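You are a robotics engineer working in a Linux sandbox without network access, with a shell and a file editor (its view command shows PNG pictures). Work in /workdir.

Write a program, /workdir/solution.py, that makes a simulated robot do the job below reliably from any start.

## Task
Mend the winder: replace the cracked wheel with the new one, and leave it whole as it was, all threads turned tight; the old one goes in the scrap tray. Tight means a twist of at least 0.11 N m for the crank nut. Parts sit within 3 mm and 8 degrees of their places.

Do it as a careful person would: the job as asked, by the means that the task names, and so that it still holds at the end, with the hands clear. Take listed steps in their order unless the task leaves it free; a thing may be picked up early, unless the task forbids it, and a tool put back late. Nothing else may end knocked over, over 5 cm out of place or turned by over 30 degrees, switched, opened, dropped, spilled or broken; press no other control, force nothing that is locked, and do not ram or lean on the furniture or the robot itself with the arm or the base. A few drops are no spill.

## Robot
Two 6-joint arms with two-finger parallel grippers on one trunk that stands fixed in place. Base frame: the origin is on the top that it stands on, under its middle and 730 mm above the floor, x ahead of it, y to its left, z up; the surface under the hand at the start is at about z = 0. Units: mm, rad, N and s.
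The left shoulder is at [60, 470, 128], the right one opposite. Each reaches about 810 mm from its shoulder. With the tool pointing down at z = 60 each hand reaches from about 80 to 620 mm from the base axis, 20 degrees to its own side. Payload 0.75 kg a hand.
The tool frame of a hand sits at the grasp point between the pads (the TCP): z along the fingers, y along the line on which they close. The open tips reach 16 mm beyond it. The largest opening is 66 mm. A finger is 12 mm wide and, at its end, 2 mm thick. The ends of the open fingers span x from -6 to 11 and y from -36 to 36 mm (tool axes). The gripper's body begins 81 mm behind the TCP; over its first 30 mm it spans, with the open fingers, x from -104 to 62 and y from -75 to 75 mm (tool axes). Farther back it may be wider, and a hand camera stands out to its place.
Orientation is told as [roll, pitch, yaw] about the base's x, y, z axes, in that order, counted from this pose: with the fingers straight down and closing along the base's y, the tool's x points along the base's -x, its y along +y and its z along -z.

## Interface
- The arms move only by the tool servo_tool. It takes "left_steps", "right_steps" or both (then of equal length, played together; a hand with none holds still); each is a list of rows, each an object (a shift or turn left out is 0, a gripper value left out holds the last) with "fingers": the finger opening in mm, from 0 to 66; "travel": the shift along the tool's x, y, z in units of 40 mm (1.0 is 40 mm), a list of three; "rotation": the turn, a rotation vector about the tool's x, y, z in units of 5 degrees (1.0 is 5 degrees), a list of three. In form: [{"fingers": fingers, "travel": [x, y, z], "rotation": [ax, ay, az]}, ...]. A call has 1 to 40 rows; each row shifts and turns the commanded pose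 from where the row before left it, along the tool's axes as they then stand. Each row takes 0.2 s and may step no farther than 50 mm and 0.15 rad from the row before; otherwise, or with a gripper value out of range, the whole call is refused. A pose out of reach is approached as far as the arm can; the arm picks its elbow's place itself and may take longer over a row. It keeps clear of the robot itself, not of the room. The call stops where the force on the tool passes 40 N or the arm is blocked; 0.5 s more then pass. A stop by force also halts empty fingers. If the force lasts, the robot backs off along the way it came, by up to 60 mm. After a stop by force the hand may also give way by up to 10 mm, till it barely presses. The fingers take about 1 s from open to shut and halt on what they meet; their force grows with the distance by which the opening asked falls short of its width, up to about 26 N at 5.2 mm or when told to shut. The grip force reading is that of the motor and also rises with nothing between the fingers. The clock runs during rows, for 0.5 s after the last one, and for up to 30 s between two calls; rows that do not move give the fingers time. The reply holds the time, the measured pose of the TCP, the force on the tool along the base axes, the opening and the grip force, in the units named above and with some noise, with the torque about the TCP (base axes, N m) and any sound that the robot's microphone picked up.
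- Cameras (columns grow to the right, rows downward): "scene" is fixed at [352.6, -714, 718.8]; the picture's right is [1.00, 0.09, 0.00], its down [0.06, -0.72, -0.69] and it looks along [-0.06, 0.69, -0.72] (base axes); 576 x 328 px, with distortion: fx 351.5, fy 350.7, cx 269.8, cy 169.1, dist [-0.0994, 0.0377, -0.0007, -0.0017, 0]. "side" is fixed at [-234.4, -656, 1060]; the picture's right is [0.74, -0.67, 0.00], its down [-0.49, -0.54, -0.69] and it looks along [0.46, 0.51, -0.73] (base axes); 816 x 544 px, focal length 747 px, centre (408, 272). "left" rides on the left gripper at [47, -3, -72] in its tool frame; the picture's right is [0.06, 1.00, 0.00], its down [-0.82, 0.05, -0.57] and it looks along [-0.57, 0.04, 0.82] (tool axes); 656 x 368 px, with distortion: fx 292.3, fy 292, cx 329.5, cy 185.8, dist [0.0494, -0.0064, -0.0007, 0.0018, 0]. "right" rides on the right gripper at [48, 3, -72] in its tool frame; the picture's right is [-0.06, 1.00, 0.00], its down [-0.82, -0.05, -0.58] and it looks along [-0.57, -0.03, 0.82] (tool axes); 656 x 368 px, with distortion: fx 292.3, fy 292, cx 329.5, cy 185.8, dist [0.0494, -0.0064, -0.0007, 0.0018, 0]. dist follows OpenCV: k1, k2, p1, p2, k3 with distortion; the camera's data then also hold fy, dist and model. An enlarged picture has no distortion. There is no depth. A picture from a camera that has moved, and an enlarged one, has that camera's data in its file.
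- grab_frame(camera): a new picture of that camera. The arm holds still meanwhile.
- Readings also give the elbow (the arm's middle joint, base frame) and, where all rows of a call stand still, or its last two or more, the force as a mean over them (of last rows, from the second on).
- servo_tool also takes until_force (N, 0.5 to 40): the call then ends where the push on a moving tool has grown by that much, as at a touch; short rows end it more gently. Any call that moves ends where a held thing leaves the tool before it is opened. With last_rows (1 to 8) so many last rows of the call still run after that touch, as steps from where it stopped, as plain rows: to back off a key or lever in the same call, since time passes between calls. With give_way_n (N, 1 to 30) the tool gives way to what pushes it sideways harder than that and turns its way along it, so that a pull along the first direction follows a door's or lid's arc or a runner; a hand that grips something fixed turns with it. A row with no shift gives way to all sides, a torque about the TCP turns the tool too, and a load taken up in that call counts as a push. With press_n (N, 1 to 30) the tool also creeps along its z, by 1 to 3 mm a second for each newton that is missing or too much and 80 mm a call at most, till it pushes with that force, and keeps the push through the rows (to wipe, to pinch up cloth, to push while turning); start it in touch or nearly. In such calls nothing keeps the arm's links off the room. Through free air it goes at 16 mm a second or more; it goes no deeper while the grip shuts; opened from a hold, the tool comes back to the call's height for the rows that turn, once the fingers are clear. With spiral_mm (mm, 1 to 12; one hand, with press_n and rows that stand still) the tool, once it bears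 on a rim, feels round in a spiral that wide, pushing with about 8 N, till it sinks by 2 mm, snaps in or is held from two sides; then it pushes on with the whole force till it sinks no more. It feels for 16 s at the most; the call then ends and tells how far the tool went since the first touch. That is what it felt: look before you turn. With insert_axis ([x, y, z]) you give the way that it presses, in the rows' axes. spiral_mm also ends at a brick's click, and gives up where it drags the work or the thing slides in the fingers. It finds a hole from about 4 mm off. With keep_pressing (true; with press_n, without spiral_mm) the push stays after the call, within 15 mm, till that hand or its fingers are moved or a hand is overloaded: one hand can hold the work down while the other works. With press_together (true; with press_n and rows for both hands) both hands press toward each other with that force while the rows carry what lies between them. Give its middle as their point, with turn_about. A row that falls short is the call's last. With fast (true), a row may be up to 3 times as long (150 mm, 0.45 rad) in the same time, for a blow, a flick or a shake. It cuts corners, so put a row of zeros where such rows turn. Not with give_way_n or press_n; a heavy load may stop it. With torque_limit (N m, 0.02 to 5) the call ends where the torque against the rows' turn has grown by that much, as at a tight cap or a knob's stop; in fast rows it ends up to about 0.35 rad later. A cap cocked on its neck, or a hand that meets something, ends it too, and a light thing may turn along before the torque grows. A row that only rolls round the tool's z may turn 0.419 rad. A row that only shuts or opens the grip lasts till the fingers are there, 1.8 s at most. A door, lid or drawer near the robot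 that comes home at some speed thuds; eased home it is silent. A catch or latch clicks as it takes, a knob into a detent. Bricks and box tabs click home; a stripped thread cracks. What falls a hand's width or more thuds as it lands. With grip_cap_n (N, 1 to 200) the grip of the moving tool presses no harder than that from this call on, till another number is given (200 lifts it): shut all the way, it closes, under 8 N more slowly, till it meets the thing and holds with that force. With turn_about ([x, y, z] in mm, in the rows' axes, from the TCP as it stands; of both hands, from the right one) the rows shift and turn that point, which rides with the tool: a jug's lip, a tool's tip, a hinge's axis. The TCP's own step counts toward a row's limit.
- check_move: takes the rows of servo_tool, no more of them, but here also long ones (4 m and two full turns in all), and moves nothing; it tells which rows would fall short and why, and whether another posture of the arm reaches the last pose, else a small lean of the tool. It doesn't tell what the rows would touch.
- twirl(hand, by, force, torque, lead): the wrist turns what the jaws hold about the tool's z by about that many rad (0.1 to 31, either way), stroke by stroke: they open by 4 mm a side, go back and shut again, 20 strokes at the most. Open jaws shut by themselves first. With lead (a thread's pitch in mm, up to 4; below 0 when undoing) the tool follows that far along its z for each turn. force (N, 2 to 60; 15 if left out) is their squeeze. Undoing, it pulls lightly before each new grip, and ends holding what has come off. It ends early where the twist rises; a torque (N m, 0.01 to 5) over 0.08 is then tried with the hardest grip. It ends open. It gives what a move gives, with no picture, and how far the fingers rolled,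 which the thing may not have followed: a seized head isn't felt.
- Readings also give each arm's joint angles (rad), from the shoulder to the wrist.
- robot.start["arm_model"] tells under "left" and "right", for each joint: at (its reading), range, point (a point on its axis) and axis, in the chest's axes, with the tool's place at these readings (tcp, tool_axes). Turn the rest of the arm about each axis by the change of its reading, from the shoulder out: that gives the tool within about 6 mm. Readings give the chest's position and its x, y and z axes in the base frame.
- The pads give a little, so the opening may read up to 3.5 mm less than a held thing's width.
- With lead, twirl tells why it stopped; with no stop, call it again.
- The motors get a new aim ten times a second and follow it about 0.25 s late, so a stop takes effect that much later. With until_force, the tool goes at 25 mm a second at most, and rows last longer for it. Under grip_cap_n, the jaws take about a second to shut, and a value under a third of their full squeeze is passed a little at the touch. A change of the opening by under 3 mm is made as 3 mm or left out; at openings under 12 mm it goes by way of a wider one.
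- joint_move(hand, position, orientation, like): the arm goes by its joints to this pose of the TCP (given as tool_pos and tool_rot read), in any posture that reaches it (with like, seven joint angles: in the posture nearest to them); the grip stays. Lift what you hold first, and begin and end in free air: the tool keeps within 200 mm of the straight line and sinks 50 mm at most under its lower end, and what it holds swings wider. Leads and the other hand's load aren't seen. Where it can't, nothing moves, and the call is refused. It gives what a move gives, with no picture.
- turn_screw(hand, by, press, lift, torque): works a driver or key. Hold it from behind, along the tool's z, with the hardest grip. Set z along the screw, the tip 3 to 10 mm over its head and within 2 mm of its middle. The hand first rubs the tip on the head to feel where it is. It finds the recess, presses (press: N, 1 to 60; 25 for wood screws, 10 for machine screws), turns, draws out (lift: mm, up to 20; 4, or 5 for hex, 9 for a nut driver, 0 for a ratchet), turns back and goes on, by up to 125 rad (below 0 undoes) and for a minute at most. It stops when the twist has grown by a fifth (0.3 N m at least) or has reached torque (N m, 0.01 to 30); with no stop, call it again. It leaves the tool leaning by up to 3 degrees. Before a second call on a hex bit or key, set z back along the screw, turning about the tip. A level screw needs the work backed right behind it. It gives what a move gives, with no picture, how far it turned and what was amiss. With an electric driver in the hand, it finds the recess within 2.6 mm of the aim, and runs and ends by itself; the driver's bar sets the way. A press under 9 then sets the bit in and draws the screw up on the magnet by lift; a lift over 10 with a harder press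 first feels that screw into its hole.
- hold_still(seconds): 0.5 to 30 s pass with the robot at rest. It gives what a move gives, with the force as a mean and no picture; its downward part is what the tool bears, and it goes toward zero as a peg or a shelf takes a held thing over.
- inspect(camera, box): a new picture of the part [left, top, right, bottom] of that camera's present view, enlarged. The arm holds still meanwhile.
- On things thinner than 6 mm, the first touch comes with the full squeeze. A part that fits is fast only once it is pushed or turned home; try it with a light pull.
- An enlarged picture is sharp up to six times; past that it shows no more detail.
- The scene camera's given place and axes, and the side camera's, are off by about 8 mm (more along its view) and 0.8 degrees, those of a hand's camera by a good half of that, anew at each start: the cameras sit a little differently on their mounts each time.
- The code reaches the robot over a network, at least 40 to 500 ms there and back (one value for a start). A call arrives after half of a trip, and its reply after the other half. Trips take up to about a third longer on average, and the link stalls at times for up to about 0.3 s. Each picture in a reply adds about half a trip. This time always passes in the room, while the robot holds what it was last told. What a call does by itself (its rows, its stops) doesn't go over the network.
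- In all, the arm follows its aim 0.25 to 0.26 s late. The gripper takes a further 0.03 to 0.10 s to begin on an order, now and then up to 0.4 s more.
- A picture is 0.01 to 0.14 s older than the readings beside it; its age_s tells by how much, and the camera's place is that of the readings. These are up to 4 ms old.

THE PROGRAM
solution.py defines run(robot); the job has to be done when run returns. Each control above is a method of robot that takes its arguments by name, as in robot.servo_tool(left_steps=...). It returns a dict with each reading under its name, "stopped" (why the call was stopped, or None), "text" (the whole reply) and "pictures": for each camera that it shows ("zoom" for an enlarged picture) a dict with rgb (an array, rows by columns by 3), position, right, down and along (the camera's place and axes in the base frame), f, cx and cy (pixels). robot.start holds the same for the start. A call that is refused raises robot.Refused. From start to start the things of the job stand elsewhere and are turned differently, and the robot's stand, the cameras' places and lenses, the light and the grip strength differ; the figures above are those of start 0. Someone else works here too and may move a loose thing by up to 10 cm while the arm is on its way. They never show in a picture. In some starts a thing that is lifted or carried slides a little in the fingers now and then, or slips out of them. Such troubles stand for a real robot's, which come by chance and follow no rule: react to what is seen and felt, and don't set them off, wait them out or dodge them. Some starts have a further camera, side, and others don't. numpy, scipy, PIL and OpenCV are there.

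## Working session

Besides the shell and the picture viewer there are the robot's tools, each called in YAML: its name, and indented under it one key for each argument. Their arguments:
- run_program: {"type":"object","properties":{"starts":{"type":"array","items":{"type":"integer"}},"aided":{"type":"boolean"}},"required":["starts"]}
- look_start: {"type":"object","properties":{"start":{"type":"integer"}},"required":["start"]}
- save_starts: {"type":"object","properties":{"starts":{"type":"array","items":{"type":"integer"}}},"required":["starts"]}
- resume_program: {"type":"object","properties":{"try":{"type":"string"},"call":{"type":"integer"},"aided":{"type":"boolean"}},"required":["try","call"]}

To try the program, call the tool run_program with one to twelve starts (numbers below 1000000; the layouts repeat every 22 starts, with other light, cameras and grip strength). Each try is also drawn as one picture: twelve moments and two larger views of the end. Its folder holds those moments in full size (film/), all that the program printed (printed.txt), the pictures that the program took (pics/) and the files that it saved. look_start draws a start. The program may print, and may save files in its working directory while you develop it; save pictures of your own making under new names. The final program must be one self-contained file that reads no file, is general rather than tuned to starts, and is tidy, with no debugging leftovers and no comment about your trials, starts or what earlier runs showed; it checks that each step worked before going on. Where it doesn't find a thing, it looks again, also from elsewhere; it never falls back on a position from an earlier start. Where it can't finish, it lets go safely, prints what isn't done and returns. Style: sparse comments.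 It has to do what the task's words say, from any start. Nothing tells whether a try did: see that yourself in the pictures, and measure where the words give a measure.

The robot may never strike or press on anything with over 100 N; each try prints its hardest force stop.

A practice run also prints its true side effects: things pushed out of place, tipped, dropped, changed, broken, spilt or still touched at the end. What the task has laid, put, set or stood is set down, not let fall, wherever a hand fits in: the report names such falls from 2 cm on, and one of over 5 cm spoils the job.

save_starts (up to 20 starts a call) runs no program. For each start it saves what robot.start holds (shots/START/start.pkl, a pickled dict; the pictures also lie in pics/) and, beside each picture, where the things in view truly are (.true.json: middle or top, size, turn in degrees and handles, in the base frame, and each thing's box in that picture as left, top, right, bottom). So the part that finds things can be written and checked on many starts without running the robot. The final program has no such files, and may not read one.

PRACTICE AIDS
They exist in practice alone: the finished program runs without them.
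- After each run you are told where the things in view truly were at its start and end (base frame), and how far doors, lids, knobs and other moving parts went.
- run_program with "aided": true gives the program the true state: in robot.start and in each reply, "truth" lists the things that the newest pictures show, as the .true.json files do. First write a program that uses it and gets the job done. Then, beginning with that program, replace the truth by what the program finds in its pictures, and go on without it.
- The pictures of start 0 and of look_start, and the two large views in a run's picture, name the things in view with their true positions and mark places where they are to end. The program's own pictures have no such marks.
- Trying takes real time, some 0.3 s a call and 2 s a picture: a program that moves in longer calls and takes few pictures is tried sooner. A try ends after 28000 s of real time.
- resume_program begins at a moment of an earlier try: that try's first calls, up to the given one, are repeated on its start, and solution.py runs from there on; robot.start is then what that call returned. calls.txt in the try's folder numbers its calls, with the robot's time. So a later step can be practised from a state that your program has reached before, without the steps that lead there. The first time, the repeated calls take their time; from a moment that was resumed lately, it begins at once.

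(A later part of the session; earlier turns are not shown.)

run_program:
  starts: [116,117,118,119]
  aided: true

```text
start 116: the program ran to its end; ended at 579 s after 397 calls; force stops 0; side effects: none; picture: runs/034_start116/film.png
truly, at the start (base frame, mm): new wheel middle [267.0, 213.0, 27.0], turned 151.0 degrees; crank middle [322.0, 62.0, 84.0], turned 90.0 degrees; crank nut middle [322.0, 40.0, 76.0], turned -90.0 degrees; cracked wheel middle [322.0, 40.0, 49.0], turned -90.0 degrees; scrap tray top [322.0, -260.0, 12.0], turned -90.0 degrees; winder base middle [322.0, -10.0, 87.0], turned -90.0 degrees; scrap tray middle [322.0, -260.0, 23.0], turned -90.0 degrees; parts board middle [322.0, -10.0, 4.0], turned -90.0 degrees; winder leaflet middle [570.0, -9.0, 133.0], turned -86.0 degrees
truly, at the end (base frame, mm): new wheel middle [267.0, 213.0, 27.0], turned 151.0 degrees; crank middle [180.0, 147.0, 13.0], turned 95.0 degrees; crank nut middle [183.0, 147.0, 7.0], turned 12.0 degrees; cracked wheel middle [323.0, 40.0, 49.0], turned -98.0 degrees; scrap tray top [322.0, -260.0, 12.0], turned -90.0 degrees; scrap tray middle [322.0, -260.0, 23.0], turned -90.0 degrees; thread reel middle [227.0, -590.0, 21.0], turned -90.0 degrees; winder base middle [323.0, -10.0, 87.0], turned -90.0 degrees; parts board middle [322.0, -10.0, 4.0], turned -90.0 degrees
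ank: n 23 share 0.24 d [-8.8  1.   1.1] [0.2 0.2 0.8] sd [1.4 1.  4.6] [3.2 3.4 1. ]
[368 544s] candidates [[0.75, 380.0, -92.5, 0.0], [0.74, 380.0, -57.5, -3.14], [0.71, 275.0, 40.0, -3.14]]
[369 544s] see crank: n 31 share 0.50 d [  0.7 -13.2  -9.9] [-2.  -0.4  0.7] sd [1.2 5.3 6.3] [3.3 3.6 0.7]
[370 544s] see crank: n 36 share 0.33 d [ 4.   4.3 10.2] [0.9 1.2 0.2] sd [0.7 1.8 2.6] [3.5 3.4 0.6]
[371 544s] see crank: n 9 share 0.08 d [-9.5 -0.9  0.4] [ 0.1  0.  -0. ] sd [ 1.8 10.   4.8] [3.5 3.4 2.4]
[373 550s] candidates [[1.08, 195.0, 167.5, -3.14], [1.01, 197.5, 125.0, 0.17], [0.72, 170.0, 167.5, -1.57]]
[374 550s] see crank: n 36 share 0.36 d [-3.8 -6.5 -1. ] [-0.3  0.   0.2] sd [0.2 0.9 4.4] [0.9 0.8 0.2]
[375 550s] see crank: n 18 share 0.22 d [-9.3  1.5 -0.7] [ 0.1  0.2 -6.1] sd [0.4 1.1 5.7] [1.  0.8 1.3]
[376 550s] see crank: n 22 share 0.22 d [ 0.6 -6.2  1.6] [-0.3  0.2  3.5] sd [0.6 0.2 2.1] [0.8 0.8 0.5]
[378 556s] candidates [[1.63, 195.0, 167.5, -3.14], [1.48, 195.0, 122.5, 0.0], [1.37, 195.0, 145.0, 0.0]]
[379 556s] see crank: n 41 share 0.32 d [ 6.8  0.3 -2.4] [-0.1 -0.3  0.3] sd [0.9 0.5 1.5] [0.5 0.8 0.3]
[380 556s] see crank: n 38 share 0.30 d [8.3 2.3 0.4] [-0.1 -0.3  0.3] sd [1.1 1.1 1.9] [0.5 0.9 0.4]
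[381 556s] see crank: n 20 share 0.24 d [-3.6 -0.6 -4.4] [0.5 0.3 5.6] sd [2.2 1.2 3. ] [0.8 1.  0.9]
[383 562s] candidates [[1.14, 192.5, 165.0, -2.97], [1.07, 200.0, 130.0, 0.17], [0.76, 170.0, 165.0, -1.57]]
[384 562s] see crank: n 21 share 0.23 d [-2.2  2.9  2.4] [0.4 0.4 2.4] sd [0.7 2.1 2.6] [0.6 0.8 0.5]
[385 562s] see crank: n 41 share 0.33 d [ 1.  -3.4 -2. ] [-2.5 -1.4 -4.3] sd [1.  2.6 2.8] [0.8 1.3 0.4]
[386 562s] see crank: n 17 share 0.17 d [-1.1  0.9 -0.5] [ 0.4  0.5 -2.9] sd [2.1 1.  4.2] [3.3 2.1 1.7]
[388 569s] candidates [[0.44, 492.5, 135.0, -2.79], [0.43, 485.0, 157.5, -2.79], [0.29, 470.0, 132.5, -2.09]]
[389 569s] see crank: n 22 share 0.19 d [ 2.1 -0.9 -1.4] [-1.3 -0.3  6.3] sd [1.  1.8 2.9] [3.  0.9 1.1]
[390 569s] see crank: n 25 share 0.25 d [-0.6 -9.7 -1.3] [ 1.   0.1 -4.6] sd [0.9 1.6 3.7] [1.8 1.5 0.6]
[391 569s] see crank: n 12 share 0.16 d [-11.6   0.4  -0.9] [-0.1  0.7  2.9] sd [1.  0.9 4.4] [3.4 3.5 1.5]
Could not get back the part that fell at this go: the crank was not found.
Not done: get back the part that fell; take the cracked wheel off; put the cracked wheel in the tray; fit the new wheel; fit the crank; start the nut on its thread; tighten the nut; set the crank as it stood.
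[395 579s] cpu 215

start 117: the program ran to its end; ended at 530 s after 346 calls; force stops 1, the hardest at 52 N; side effects: none; picture: runs/034_start117/film.png
truly, at the start (base frame, mm): new wheel middle [268.0, 235.0, 27.0], turned 80.0 degrees; crank middle [322.0, 62.0, 84.0], turned 90.0 degrees; crank nut middle [322.0, 40.0, 76.0], turned -90.0 degrees; cracked wheel middle [322.0, 40.0, 49.0], turned -90.0 degrees; scrap tray top [322.0, -260.0, 12.0], turned -90.0 degrees; winder base middle [322.0, -10.0, 87.0], turned -90.0 degrees; parts board middle [322.0, -10.0, 4.0], turned -90.0 degrees; scrap tray middle [322.0, -260.0, 23.0], turned -90.0 degrees; winder leaflet middle [579.0, 42.0, 133.0], turned -93.0 degrees
truly, at the end (base frame, mm): new wheel middle [268.0, 235.0, 27.0], turned 80.0 degrees; crank middle [316.0, 170.0, 46.0], turned -86.0 degrees; crank nut middle [198.0, 146.0, 7.0], turned 120.0 degrees; cracked wheel middle [321.0, 41.0, 49.0], turned -84.0 degrees; scrap tray top [322.0, -260.0, 12.0], turned -90.0 degrees; scrap tray middle [322.0, -260.0, 23.0], turned -90.0 degrees; winder base middle [321.0, -9.0, 87.0], turned -90.0 degrees; parts board middle [322.0, -10.0, 4.0], turned -90.0 degrees
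0.8] sd [1.6 3.8 4.7] [2.8 1.3 0.9]
[314 491s] see crank: n 33 share 0.37 d [ 2.2 -2.8 -3. ] [-0.6 -1.2 -0.3] sd [1.5 6.7 5.2] [3.4 2.8 0.9]
[316 497s] candidates [[0.8, 380.0, -17.5, 1.4], [0.75, 350.0, -10.0, -1.92], [0.7, 270.0, -152.5, 0.0]]
[317 497s] see crank: n 19 share 0.21 d [ 3.3  2.6 -0.8] [0.9 3.8 6.2] sd [1.6 3.7 4.4] [3.2 1.1 0.8]
[318 497s] see crank: n 8 share 0.11 d [ 1.1 -0.3 -0.6] [-1.3  0.   6.2] sd [2.  6.2 3.3] [2.9 3.4 2.6]
[319 497s] see crank: n 39 share 0.37 d [ 1.9  2.7 -1.5] [ 0.2 -0.5 -0.5] sd [1.  5.1 4.8] [3.4 1.2 0.7]
[321 504s] candidates [[0.87, 257.5, -10.0, 0.0], [0.85, 257.5, 35.0, -3.14], [0.82, 367.5, -152.5, 0.0]]
[322 504s] see crank: n 34 share 0.56 d [-3.6  3.2  1.4] [ 0.3 -1.  -0.8] sd [2.  1.  4.2] [3.3 2.5 1.5]
[323 504s] see crank: n 28 share 0.67 d [-2.5 -2.9 -1.2] [-0.3 -0.4 -1.1] sd [2.4 2.7 5.2] [2.8 2.1 1.3]
[323 504s]     crank [269.7  42.7  24.8] yaw 178.9 tip [ 0.4 -0.2] | tool [363.3  37.8 176.7] yaw -89.7 tip [-2.   2.7]
[326 510s] see crank: n 32 share 0.60 d [0.9 3.  1.3] [-0.5 -0.2  0.5] sd [0.4 2.3 3.3] [2.  0.9 0.3]
[326 510s]     crank [269.2  41.2  25. ] yaw 179.5 tip [ 0.7 -0.9] | tool [267.6  38.6  93. ] yaw -91.3 tip [ 0.7 24.9]
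[334 520s] settled in 8 [ 1.1  3.3 -4.2] [18.  9. -0.]
   [335] servo_tool > stopped in row 4 (left hand): the force on the tool passed its limit at 52 N (the readings are from after the stop); the commanded pose is now the measured one stops so far: 1, the hardest at 52 N | stopped in row 4 (left hand): the force on the tool passed its limit at 52 N (the readings are from after the stop); the commanded pose is now the measured one
Could not get back the part that fell at this go: the left arm was stopped: stopped in row 4 (left hand): the force on the tool passed its limit at 52 N (the readings are from after the stop); the commanded pose is now the measured one.
   [336] joint_move > None stops so far: 1, the hardest at 52 N
   [337] servo_tool > None stops so far: 1, the hardest at 52 N
   [338] servo_tool > None stops so far: 1, the hardest at 52 N
   [339] servo_tool > None stops so far: 1, the hardest at 52 N
   [340] servo_tool > None stops so far: 1, the hardest at 52 N
   [341] servo_tool > None stops so far: 1, the hardest at 52 N
Not done: get back the part that fell; take the cracked wheel off; put the cracked wheel in the tray; fit the new wheel; fit the crank; start the nut on its thread; tighten the nut; set the crank as it stood.
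[341 530s] cpu 140

start 118: the program ran to its end; ended at 841 s after 488 calls; force stops 0; side effects: none; picture: runs/034_start118/film.png
truly, at the start (base frame, mm): new wheel middle [328.0, 229.0, 27.0], turned -108.0 degrees; crank middle [322.0, 62.0, 84.0], turned 90.0 degrees; crank nut middle [322.0, 40.0, 76.0], turned -90.0 degrees; cracked wheel middle [322.0, 40.0, 49.0], turned -90.0 degrees; scrap tray top [322.0, -260.0, 12.0], turned -90.0 degrees; winder base middle [322.0, -10.0, 87.0], turned -90.0 degrees; scrap tray middle [322.0, -260.0, 23.0], turned -90.0 degrees; parts board middle [322.0, -10.0, 4.0], turned -90.0 degrees; winder leaflet middle [570.0, -27.0, 133.0], turned -96.0 degrees
truly, at the end (base frame, mm): new wheel middle [321.0, 41.0, 49.0], turned 1.0 degrees; crank middle [320.0, 63.0, 84.0], turned 91.0 degrees; crank nut middle [321.0, 41.0, 76.0], turned -164.0 degrees; cracked wheel middle [323.0, -259.0, 31.0], turned 92.0 degrees; scrap tray top [322.0, -260.0, 12.0], turned -90.0 degrees; scrap tray middle [322.0, -260.0, 23.0], turned -90.0 degrees; thread reel middle [227.0, -590.0, 21.0], turned -90.0 degrees; winder base middle [321.0, -9.0, 87.0], turned -90.0 degrees; parts board middle [322.0, -10.0, 4.0], turned -90.0 degrees
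re 0.88 d [ 0.1 -0.1 -0.1] [-0. -0. -0.] sd [0.  0.1 0.1] [0.1 0.1 0.8]
[420 764s]     nut [327.3  36.4  70.2] yaw 0.1 tip [0.  0.1] | tool [326.9  36.4  91.7] yaw 83.8 tip [-0.3  0.9]
[420 764s] settled in 0 [ 0.3  0.1 -1.6] [16.  6. 18.]
[420 764s] grip [-0.4  0.  21.6] yaw 83.7 tip [-0.4  0.8]
[423 771s] twist -2.01 -0.025 24.5
[424 772s] twist -2.07 -0.003 23.2
[425 773s] twist -2.15 -0.016 23.2
[426 774s] twist -2.21 -0.034 23.2
[427 775s] twist -2.28 -0.019 23.2
[428 776s] twist -2.35 -0.005 23.2
[429 778s] twist -2.43 -0.03 23.2
[430 779s] twist -2.5 0.001 23.2
[431 780s] twist -2.71 -0.024 23.2
[433 784s] see nut: n 88 share 0.92 d [-0.2  0.3  0. ] [-0.  0.  0.] sd [0.  0.1 0.1] [0.1 0.1 0.8]
[433 784s]     nut [327.1  36.7  69.3] yaw 0.1 tip [0.  0.1] | tool [328.   36.5  91.4] yaw 83.8 tip [-0.4  1.1]
[434 785s] settled in 1 [-0.5 -0.5 -1.6] [ 4. -1.  2.]
[434 785s] grip [ 0.5  0.5 21.6] yaw 84.6 tip [0.  0.2]
[436 789s] twist 2.44 -0.016 24.8
[437 790s] twist 2.37 0.048 24.8
[438 791s] twist 2.15 0.007 24.8
[439 792s] twist 1.93 -0.065 24.8
[440 793s] twist 1.71 -0.061 24.8
[441 794s] twist 1.49 -0.01 24.8
[442 795s] twist 1.27 -0.028 24.8
[443 797s] twist 1.06 -0.005 24.8
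[444 798s] twist 0.83 0.006 24.8
[445 799s] twist 0.62 -0.023 24.8
[446 800s] twist 0.4 -0.043 24.8
[447 801s] twist 0.17 -0.005 24.8
[448 802s] twist -0.04 0.097 24.8
[451 805s] twist -0.12 0.104 24.8
[454 808s] twist -0.18 0.132 24.8
[457 811s] twist -0.26 0.145 24.8
[460 814s] twist -0.33 0.127 24.8
[461 816s] twist -0.4 0.066 24.7
[462 817s] twist -0.48 -0.174 24.1
[463 818s] twist -0.54 -0.085 23.8
[464 819s] twist -0.61 -0.026 23.2
[465 820s] twist -0.67 0.127 23.0
[468 823s] twist -0.74 0.229 23.2
[468 823s] friction [0.03 0.07 0.1  0.1  0.07 0.12]
[470 825s] see nut: n 84 share 0.88 d [ 0.1 -0.2  0.1] [ 0. -0. -0.] sd [0.1 0.1 0.2] [0.2 0.2 0.8]
[470 825s]     nut [327.2  36.4  68.9] yaw 0.1 tip [0.  0.1] | tool [327.7  37.4  90.7] yaw -60.2 tip [-0.1  0.3]
[471 827s] ===== set the crank as it stood
[474 832s] see winder: n 198 share 0.96 d [-0.3  1.2 -0.3] [ 0.2 -0.1 -0.1] sd [0.1 0.1 0.2] [0.1 0.1 0.1]
[474 832s]     winder [326.9  35.9   0. ] yaw -0.1 tip [-0. -0.] | tool [308.1  35.  181.4] yaw 0.2 tip [0.1 0.1]
[475 832s] see crank: n 61 share 0.84 d [ 0.3 -0.2 -0.5] [-0.1  0.1  2. ] sd [0.2 0.2 0.6] [0.6 0.6 0.3]
[475 832s]     crank [327.1  35.8  57.5] yaw 1.9 tip [0.1 0.1] | tool [307.9  35.1 181.4] yaw 0.2 tip [0.1 0.1]
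The winder is mended.
[478 840s] cpu 31

start 119: the program ran to its end; ended at 1234 s after 632 calls; force stops 0; side effects: none; picture: runs/034_start119/film.png
truly, at the start (base frame, mm): new wheel middle [383.0, 305.0, 27.0], turned -94.0 degrees; crank middle [372.0, 112.0, 84.0], turned 90.0 degrees; crank nut middle [372.0, 90.0, 76.0], turned -90.0 degrees; cracked wheel middle [372.0, 90.0, 49.0], turned -90.0 degrees; scrap tray top [372.0, -210.0, 12.0], turned -90.0 degrees; winder base middle [372.0, 40.0, 87.0], turned -90.0 degrees; scrap tray middle [372.0, -210.0, 23.0], turned -90.0 degrees; parts board middle [372.0, 40.0, 4.0], turned -90.0 degrees; winder leaflet middle [610.0, 29.0, 133.0], turned -91.0 degrees
truly, at the end (base frame, mm): new wheel middle [371.0, 91.0, 49.0], turned 0.0 degrees; crank middle [371.0, 113.0, 84.0], turned 90.0 degrees; crank nut middle [113.0, 99.0, 7.0], turned 112.0 degrees; cracked wheel middle [379.0, -209.0, 31.0], turned -122.0 degrees; scrap tray top [372.0, -210.0, 12.0], turned -90.0 degrees; scrap tray middle [372.0, -210.0, 23.0], turned -90.0 degrees; thread reel middle [277.0, -540.0, 21.0], turned -90.0 degrees; parts board middle [372.0, 40.0, 4.0], turned -90.0 degrees; winder base middle [371.0, 41.0, 87.0], turned -90.0 degrees
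 body; short by 12.0 mm and 0.017 rad)
Could not start the nut on its thread at this go: the left arm was stopped: out of reach.
[594 1182s] candidates [[1.67, 371.82, 86.69, -0.01], [1.31, 371.82, -23.31, -3.15], [1.31, 371.82, 64.19, -0.01]]
[594 1182s] see winder: n 318 share 0.94 d [-0.2  0.1  0. ] [ 0.  -0.   0.1] sd [0.1 0.2 0.1] [0.1 0.  0.1]
[594 1182s]     winder [371.6  86.8   0. ] yaw -0.3 tip [ 0. -0.] | tool [371.7 121.2 220.6] yaw -89.9 tip [-0.1 -0. ]
[594 1182s] ===== start the nut on its thread
   [596] servo_tool > None left hand out of reach, approached as far as the arm can: row 9 (row 9: the arm would meet the robot's body; short by 12.0 mm and 0.017 rad)
Could not start the nut on its thread at this go: the left arm was stopped: out of reach.
[602 1197s] candidates [[1.67, 371.62, 84.29, -0.01], [1.3, 371.62, -23.21, -3.15], [1.27, 371.62, 61.79, -0.01]]
[602 1197s] see winder: n 321 share 0.95 d [ 0.  -0.3  0. ] [-0. -0. -0.] sd [0.1 0.2 0.1] [0.1 0.  0.1]
[602 1197s]     winder [371.6  86.5   0. ] yaw -0.4 tip [ 0. -0.] | tool [372.7 123.3 219.2] yaw -89.9 tip [-0.1  0.2]
[602 1197s] ===== start the nut on its thread
   [604] servo_tool > None left hand out of reach, approached as far as the arm can: row 9 (row 9: the arm would meet the robot's body; short by 13.0 mm and 0.017 rad)
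Could not start the nut on its thread at this go: the left arm was stopped: out of reach.
[610 1212s] candidates [[1.66, 371.63, 86.46, -0.01], [1.29, 371.63, -23.54, -3.15], [1.29, 374.13, 63.96, -0.01]]
[610 1212s] see winder: n 328 share 0.96 d [ 0.8 -0.3 -0. ] [-0. -0.  0.] sd [0.1 0.2 0.1] [0.1 0.  0.1]
[610 1212s]     winder [372.4  86.2   0. ] yaw -0.3 tip [ 0. -0.] | tool [373.6 123.9 218.1] yaw -90.0 tip [-0.1  0.2]
[610 1212s] ===== start the nut on its thread
   [612] servo_tool > None left hand out of reach, approached as far as the arm can: row 9 (row 9: the arm would meet the robot's body; short by 13.0 mm and 0.017 rad)
Could not start the nut on its thread at this go: the left arm was stopped: out of reach.
[618 1227s] candidates [[1.67, 372.37, 86.16, -0.01], [1.31, 372.37, 63.66, -0.01], [1.3, 372.37, -23.84, -3.15]]
[618 1227s] see winder: n 316 share 0.95 d [-0.8  0.4  0. ] [ 0. -0. -0.] sd [0.1 0.2 0.2] [0.1 0.  0.1]
[618 1227s]     winder [371.6  86.6   0. ] yaw -0.3 tip [ 0. -0.] | tool [372.6 120.  221.2] yaw -89.8 tip [ 0.2 -0. ]
Not done: start the nut on its thread; tighten the nut; set the crank as it stood.
[621 1234s] cpu 67
```

```bash
cd /workdir && ls && wc -l src/*.py && cat build.sh && cat dev/chaos.py && for s in 116 117 118 119; do echo == $s; grep -nE "DROP|TRUTH|Could not" runs/034_start$s/printed.txt | cut -c1-260; done
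```

```text
__pycache__
build.sh
dev
pics
runs
sheet.py
shots
solution.py
src
src_v1
start0
summ.py
   89 src/a_geo.py
  194 src/b_models.py
  278 src/c_vision.py
  293 src/d_arm.py
  110 src/e_world.py
  332 src/f_work.py
  450 src/g_job.py
 1746 total
#!/bin/bash
# build.sh [final | resumed-script]
cd /workdir
if [ "$1" = final ]; then cat src/[a-g]_*.py | grep -v '# dev$' > solution.py
elif [ -n "$1" ]; then cat src/[a-g]_*.py dev/wrap.py dev/state.py $1 > solution.py
else cat src/[a-g]_*.py dev/wrap.py > solution.py; fi
python3 -m py_compile solution.py && wc -l solution.py
import random
MAXDROP = {'nut': 4, 'crank': 4, 'cracked wheel': 2, 'new wheel': 2}
DROPS = Counter(); RNG = random.Random()
_servo = Arm.servo
def servo(self, rows):
    across = sum(np.hypot(*r.get('travel', [0, 0])[:2]) for r in rows) * 40
    if self.held and across > 60 and len(rows) > 6 and DROPS[self.held.name] < MAXDROP[self.held.name] and RNG.random() < 0.7:
        RNG.seed(RNG.random() + self.reply['clock'])
        k = RNG.randrange(1, len(rows) - 3)
        DROPS[self.held.name] += 1
        rows = [dict(r) for r in rows[:k + 3]]
        rows[k]['fingers'] = min(self.held.width + 12, 66)
        self.read(self.robot.servo_tool(**{self.name + '_steps': rows}))
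        self.read(self.robot.servo_tool(**{self.name + '_steps': [{}, {}, {'fingers': 0}]}))
        self.lose_command()
        say('DROP', self.held.name, p6(self.tool() @ self.grip))
        r = self.robot.r.grab_frame(camera='scene')
        for t in r.get('truth', []):
            if self.held.name.split()[-1] in t.get('name', ''): say('TRUTH', {k: v for k, v in t.items() if k != 'box'})
        raise Trouble('dropped on purpose')
    _servo(self, rows)
Arm.servo = servo
_Counter = Counter
class Counter(_Counter):
    def __setitem__(s, k, v): _Counter.__setitem__(s, k, v if 'fell' in k else min(v, 3) + 0.13 * (v > 3) + (s.get(k, 0) - 3) * (s.get(k, 0) > 3))
== 116
52:[59 117s] DROP nut [182.6 149.4 108.2] yaw 63.2 tip [-0.2  0.1]
53:[59 117s] TRUTH {'name': 'crank nut', 'centre': [221.0, 118.0, 15.0], 'size': [26.0, 26.0, 14.0], 'yaw': 16.0, 'tilt': 0, 'foot_top_z': [8.0, 22.0]}
54:Could not take the nut off at this go: dropped on purpose.
78:[91 172s] DROP crank [198.8 153.8  97.5] yaw -21.1 tip [-0.1  0.1]
79:[91 172s] TRUTH {'name': 'crank', 'centre': [180.0, 147.0, 13.0], 'size': [77.0, 32.0, 52.0], 'yaw': 95.0, 'tilt': 101, 'foot_top_z': [-8.0, 33.0]}
80:[91 172s] TRUTH {'name': 'crank nut', 'centre': [183.0, 147.0, 7.0], 'size': [26.0, 26.0, 14.0], 'yaw': 12.0, 'tilt': 0, 'foot_top_z': [0.0, 14.0]}
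81:Could not take the crank off at this go: dropped on purpose.
127:Could not get back the part that fell at this go: the crank was not found.
173:Could not get back the part that fell at this go: the left hand does not get to its place.
219:Could not get back the part that fell at this go: the crank was not found.
265:Could not get back the part that fell at this go: the crank was not found.
311:Could not get back the part that fell at this go: the crank was not found.
== 117
52:[61 116s] DROP nut [199.3 124.2 126.3] yaw 65.9 tip [0.  0.2]
53:[61 116s] TRUTH {'name': 'crank nut', 'centre': [259.0, 85.0, 33.0], 'size': [26.0, 26.0, 14.0], 'yaw': 8.0, 'tilt': 0, 'foot_top_z': [26.0, 40.0]}
54:Could not take the nut off at this go: dropped on purpose.
64:[79 148s] DROP nut [211.1 173.9  71.8] yaw 19.4 tip [ 0.5 -0.3]
65:[79 148s] TRUTH {'name': 'crank nut', 'centre': [220.0, 116.0, 15.0], 'size': [26.0, 26.0, 14.0], 'yaw': 152.0, 'tilt': 180, 'foot_top_z': [8.0, 22.0]}
66:Could not get back the part that fell at this go: dropped on purpose.
76:[94 171s] DROP nut [185.1 170.1  53.1] yaw -0.0 tip [0.1 0.1]
77:[94 171s] TRUTH {'name': 'crank nut', 'centre': [218.0, 121.0, 15.0], 'size': [26.0, 26.0, 14.0], 'yaw': 153.0, 'tilt': 180, 'foot_top_z': [8.0, 22.0]}
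78:Could not get back the part that fell at this go: dropped on purpose.
88:[111 194s] DROP nut [171.5 149.1  51.5] yaw -0.4 tip [-0.3  0.2]
89:[111 194s] TRUTH {'name': 'crank nut', 'centre': [198.0, 146.0, 7.0], 'size': [26.0, 26.0, 14.0], 'yaw': 120.0, 'tilt': 0, 'foot_top_z': [0.0, 14.0]}
90:Could not get back the part that fell at this go: dropped on purpose.
105:[133 225s] DROP crank [264.   78.3  95.3] yaw -10.6 tip [0.2 0.1]
106:[133 225s] TRUTH {'name': 'crank', 'centre': [316.0, 170.0, 46.0], 'size': [77.0, 32.0, 52.0], 'yaw': -86.0, 'tilt': 93, 'foot_top_z': [6.0, 85.0]}
107:[133 225s] TRUTH {'name': 'crank nut', 'centre': [198.0, 146.0, 7.0], 'size': [26.0, 26.0, 14.0], 'yaw': 120.0, 'tilt': 0, 'foot_top_z': [0.0, 14.0]}
108:Could not take the crank off at this go: dropped on purpose.
194:Could not get back the part that fell at this go: the crank does not keep still.
257:Could not get back the part that fell at this go: the left arm was stopped: stopped in row 4 (left hand): the force on the tool passed its limit at 52 N (the readings are from after the stop); the commanded pose is now the measured one.
== 118
52:[62 129s] DROP nut [181.5 150.1  53.1] yaw 63.3 tip [ 0.1 -0.1]
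53:[62 129s] TRUTH {'name': 'crank nut', 'centre': [138.0, 213.0, 7.0], 'size': [26.0, 26.0, 14.0], 'yaw': 10.0, 'tilt': 0, 'foot_top_z': [0.0, 14.0]}
54:Could not take the nut off at this go: dropped on purpose.
70:[85 172s] DROP crank [170.6 289.6  74.9] yaw -16.6 tip [-0.1  0.3]
71:[85 172s] TRUTH {'name': 'crank', 'centre': [182.0, 264.0, 26.0], 'size': [77.0, 32.0, 52.0], 'yaw': 76.0, 'tilt': 0, 'foot_top_z': [0.0, 52.0]}
72:[85 172s] TRUTH {'name': 'crank nut', 'centre': [138.0, 213.0, 7.0], 'size': [26.0, 26.0, 14.0], 'yaw': 10.0, 'tilt': 0, 'foot_top_z': [0.0, 14.0]}
73:Could not take the crank off at this go: dropped on purpose.
101:[123 252s] DROP cracked wheel [196.7 -21.8 145.9] yaw 165.5 tip [-0.1  0.3]
102:[123 252s] TRUTH {'name': 'new wheel', 'centre': [328.0, 229.0, 27.0], 'size': [110.0, 110.0, 38.0], 'yaw': -108.0, 'tilt': 0, 'foot_top_z': [8.0, 46.0]}
103:[123 252s] TRUTH {'name': 'cracked wheel', 'centre': [198.0, -8.0, 26.0], 'size': [110.0, 110.0, 38.0], 'yaw': 92.0, 'tilt': 7, 'foot_top_z': [0.0, 52.0]}
104:Could not put the cracked wheel in the tray at this go: dropped on purpose.
129:[156 311s] DROP cracked wheel [ 180.9 -190.    90.6] yaw 0.2 tip [-0.2 -0. ]
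130:[156 311s] TRUTH {'name': 'new wheel', 'centre': [328.0, 229.0, 27.0], 'size': [110.0, 110.0, 38.0], 'yaw': -108.0, 'tilt': 0, 'foot_top_z': [8.0, 46.0]}
131:[156 311s] TRUTH {'name': 'cracked wheel', 'centre': [154.0, -165.0, 19.0], 'size': [110.0, 110.0, 38.0], 'yaw': 92.0, 'tilt': 0, 'foot_top_z': [0.0, 38.0]}
132:Could not put the cracked wheel in the tray at this go: dropped on purpose.
168:[200 389s] DROP new wheel [311.4  36.7  90.2] yaw 0.2 tip [-0.3 -0. ]
169:[200 389s] TRUTH {'name': 'new wheel', 'centre': [213.0, 43.0, 34.0], 'size': [110.0, 110.0, 38.0], 'yaw': 0.0, 'tilt': 16, 'foot_top_z': [0.0, 67.0]}
170:[200 389s] TRUTH {'name': 'cracked wheel', 'centre': [323.0, -259.0, 31.0], 'size': [110.0, 110.0, 38.0], 'yaw': 93.0, 'tilt': 0, 'foot_top_z': [12.0, 50.0]}
171:Could not fit the new wheel at this go: dropped on purpose.
181:[216 420s] DROP new wheel [236.  126.7  89.7] yaw -0.5 tip [-8.1  0.3]
182:[216 420s] TRUTH {'name': 'new wheel', 'centre': [215.0, 62.0, 34.0], 'size': [110.0, 110.0, 38.0], 'yaw': -1.0, 'tilt': 17, 'foot_top_z': [-1.0, 68.0]}
183:[216 420s] TRUTH {'name': 'cracked wheel', 'centre': [323.0, -259.0, 31.0], 'size': [110.0, 110.0, 38.0], 'yaw': 93.0, 'tilt': 0, 'foot_top_z': [12.0, 50.0]}
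184:Could not get back the part that fell at this go: dropped on purpose.
233:[281 521s] DROP crank [181.2 270.9  71.9] yaw -15.1 tip [0.1 0.6]
234:[281 521s] TRUTH {'name': 'crank', 'centre': [166.0, 307.0, 26.0], 'size': [77.0, 32.0, 52.0], 'yaw': 71.0, 'tilt': 0, 'foot_top_z': [0.0, 52.0]}
235:[281 521s] TRUTH {'name': 'crank nut', 'centre': [138.0, 213.0, 7.0], 'size': [26.0, 26.0, 14.0], 'yaw': 10.0, 'tilt': 0, 'foot_top_z': [0.0, 14.0]}
236:Could not fit the crank at this go: dropped on purpose.
277:[336 620s] DROP nut [216.1 130.5 116.2] yaw -0.3 tip [ 0.4 -0.2]
278:[336 620s] TRUTH {'name': 'crank nut', 'centre': [158.0, 182.0, 7.0], 'size': [26.0, 26.0, 14.0], 'yaw': 16.0, 'tilt': 0, 'foot_top_z': [0.0, 14.0]}
279:Could not start the nut on its thread at this go: dropped on purpose.
290:[352 642s] DROP nut [164.6 177.7  98.3] yaw -0.1 tip [0.1 0.5]
291:[352 642s] TRUTH {'name': 'crank nut', 'centre': [166.0, 181.0, 7.0], 'size': [26.0, 26.0, 14.0], 'yaw': 24.0, 'tilt': 0, 'foot_top_z': [0.0, 14.0]}
292:Could not start the nut on its thread at this go: dropped on purpose.
304:[367 665s] DROP nut [232.9 112.4 117. ] yaw -0.3 tip [ 0.3 -0.3]
305:[367 665s] TRUTH {'name': 'crank nut', 'centre': [170.0, 171.0, 7.0], 'size': [26.0, 26.0, 14.0], 'yaw': 22.0, 'tilt': 0, 'foot_top_z': [0.0, 14.0]}
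306:Could not start the nut on its thread at this go: dropped on purpose.
== 119
52:[63 143s] DROP nut [229.5 149.3 104.6] yaw 69.7 tip [-0.1  0. ]
53:[63 143s] TRUTH {'name': 'crank nut', 'centre': [279.0, 128.0, 15.0], 'size': [26.0, 26.0, 14.0], 'yaw': 23.0, 'tilt': 0, 'foot_top_z': [8.0, 22.0]}
54:Could not take the nut off at this go: dropped on purpose.
64:[78 176s] DROP nut [230.4 149.9  71.6] yaw 0.4 tip [-0.1  0.5]
65:[78 176s] TRUTH {'name': 'crank nut', 'centre': [278.0, 128.0, 15.0], 'size': [26.0, 26.0, 14.0], 'yaw': 19.0, 'tilt': 0, 'foot_top_z': [8.0, 22.0]}
66:Could not get back the part that fell at this go: dropped on purpose.
90:[111 243s] DROP crank [275.7 174.1  97. ] yaw -9.7 tip [-0.1  0.3]
91:[111 243s] TRUTH {'name': 'crank', 'centre': [332.0, 175.0, 53.0], 'size': [77.0, 32.0, 52.0], 'yaw': 90.0, 'tilt': 44, 'foot_top_z': [7.0, 98.0]}
92:[111 243s] TRUTH {'name': 'crank nut', 'centre': [230.0, 151.0, 7.0], 'size': [26.0, 26.0, 14.0], 'yaw': 18.0, 'tilt': 0, 'foot_top_z': [0.0, 14.0]}
93:Could not take the crank off at this go: dropped on purpose.
140:[176 385s] DROP cracked wheel [ 322.3 -177.5   72.8] yaw 0.3 tip [0.  0.5]
141:[176 385s] TRUTH {'name': 'new wheel', 'centre': [383.0, 305.0, 27.0], 'size': [110.0, 110.0, 38.0], 'yaw': -94.0, 'tilt': 0, 'foot_top_z': [8.0, 46.0]}
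142:[176 385s] TRUTH {'name': 'cracked wheel', 'centre': [244.0, -156.0, 39.0], 'size': [110.0, 110.0, 38.0], 'yaw': -119.0, 'tilt': 23, 'foot_top_z': [-8.0, 85.0]}
143:Could not put the cracked wheel in the tray at this go: dropped on purpose.
167:[212 455s] DROP cracked wheel [ 228.2 -159.3   72. ] yaw -0.3 tip [-0.3 -0.2]
168:[212 455s] TRUTH {'name': 'new wheel', 'centre': [383.0, 305.0, 27.0], 'size': [110.0, 110.0, 38.0], 'yaw': -94.0, 'tilt': 0, 'foot_top_z': [8.0, 46.0]}
169:[212 455s] TRUTH {'name': 'cracked wheel', 'centre': [193.0, -149.0, 19.0], 'size': [110.0, 110.0, 38.0], 'yaw': -122.0, 'tilt': 0, 'foot_top_z': [0.0, 38.0]}
170:Could not put the cracked wheel in the tray at this go: dropped on purpose.
204:[255 542s] DROP new wheel [299.8 139.5  87.6] yaw -1.1 tip [0.2 0.1]
205:[255 542s] TRUTH {'name': 'new wheel', 'centre': [331.0, 207.0, 37.0], 'size': [110.0, 110.0, 38.0], 'yaw': -91.0, 'tilt': 11, 'foot_top_z': [8.0, 67.0]}
206:[255 542s] TRUTH {'name': 'cracked wheel', 'centre': [378.0, -209.0, 31.0], 'size': [110.0, 110.0, 38.0], 'yaw': -122.0, 'tilt': 0, 'foot_top_z': [12.0, 50.0]}
207:Could not fit the new wheel at this go: dropped on purpose.
217:[270 574s] DROP new wheel [250.6 234.7  81.9] yaw 0.3 tip [0. 7.]
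218:[270 574s] TRUTH {'name': 'new wheel', 'centre': [320.0, 216.0, 36.0], 'size': [110.0, 110.0, 38.0], 'yaw': -90.0, 'tilt': 10, 'foot_top_z': [8.0, 65.0]}
219:[270 574s] TRUTH {'name': 'cracked wheel', 'centre': [378.0, -209.0, 31.0], 'size': [110.0, 110.0, 38.0], 'yaw': -122.0, 'tilt': 0, 'foot_top_z': [12.0, 50.0]}
220:Could not get back the part that fell at this go: dropped on purpose.
270:[329 682s] DROP crank [319.8 152.8  86.1] yaw -5.5 tip [ 0.2 -0.5]
271:[329 682s] TRUTH {'name': 'crank', 'centre': [268.0, 214.0, 34.0], 'size': [77.0, 32.0, 52.0], 'yaw': 80.0, 'tilt': 0, 'foot_top_z': [8.0, 60.0]}
272:[329 682s] TRUTH {'name': 'crank nut', 'centre': [230.0, 151.0, 7.0], 'size': [26.0, 26.0, 14.0], 'yaw': 18.0, 'tilt': 0, 'foot_top_z': [0.0, 14.0]}
273:Could not fit the crank at this go: dropped on purpose.
296:[363 752s] DROP crank [269.9 188.5  78. ] yaw -10.9 tip [-0.2 -0.3]
297:[363 752s] TRUTH {'name': 'crank', 'centre': [218.0, 224.0, 26.0], 'size': [77.0, 32.0, 52.0], 'yaw': 76.0, 'tilt': 0, 'foot_top_z': [0.0, 52.0]}
298:[363 752s] TRUTH {'name': 'crank nut', 'centre': [230.0, 151.0, 7.0], 'size': [26.0, 26.0, 14.0], 'yaw': 18.0, 'tilt': 0, 'foot_top_z': [0.0, 14.0]}
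299:Could not fit the crank at this go: dropped on purpose.
322:[396 820s] DROP crank [236.4 215.7  73.4] yaw -13.4 tip [-0.2  0.1]
323:[396 820s] TRUTH {'name': 'crank', 'centre': [218.0, 237.0, 26.0], 'size': [77.0, 32.0, 52.0], 'yaw': 76.0, 'tilt': 0, 'foot_top_z': [0.0, 52.0]}
324:[396 820s] TRUTH {'name': 'crank nut', 'centre': [230.0, 151.0, 7.0], 'size': [26.0, 26.0, 14.0], 'yaw': 18.0, 'tilt': 0, 'foot_top_z': [0.0, 14.0]}
325:Could not fit the crank at this go: dropped on purpose.
369:[462 944s] DROP nut [318.4 104.4 102. ] yaw -10.6 tip [ 0.2 -0.3]
370:[462 944s] TRUTH {'name': 'crank nut', 'centre': [113.0, 99.0, 7.0], 'size': [26.0, 26.0, 14.0], 'yaw': 112.0, 'tilt': 0, 'foot_top_z': [0.0, 14.0]}
371:Could not start the nut on its thread at this go: dropped on purpose.
381:Could not start the nut on its thread at this go: the left arm was stopped: out of reach.
387:Could not start the nut on its thread at this go: the left arm was stopped: out of reach.
393:Could not start the nut on its thread at this go: the left arm was stopped: out of reach.
399:Could not start the nut on its thread at this go: the left arm was stopped: out of reach.
405:Could not start the nut on its thread at this go: the left arm was stopped: out of reach.
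411:Could not start the nut on its thread at this go: the left arm was stopped: out of reach.
417:Could not start the nut on its thread at this go: the left arm was stopped: out of reach.
423:Could not start the nut on its thread at this go: the left arm was stopped: out of reach.
429:Could not start the nut on its thread at this go: the left arm was stopped: out of reach.
435:Could not start the nut on its thread at this go: the left arm was stopped: out of reach.
441:Could not start the nut on its thread at this go: the left arm was stopped: out of reach.
447:Could not start the nut on its thread at this go: the left arm was stopped: out of reach.
453:Could not start the nut on its thread at this go: the left arm was stopped: out of reach.
459:Could not start the nut on its thread at this go: the left arm was stopped: out of reach.
465:Could not start the nut on its thread at this go: the left arm was stopped: out of reach.
471:Could not start the nut on its thread at this go: the left arm was stopped: out of reach.
477:Could not start the nut on its thread at this go: the left arm was stopped: out of reach.
483:Could not start the nut on its thread at this go: the left arm was stopped: out of reach.
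```

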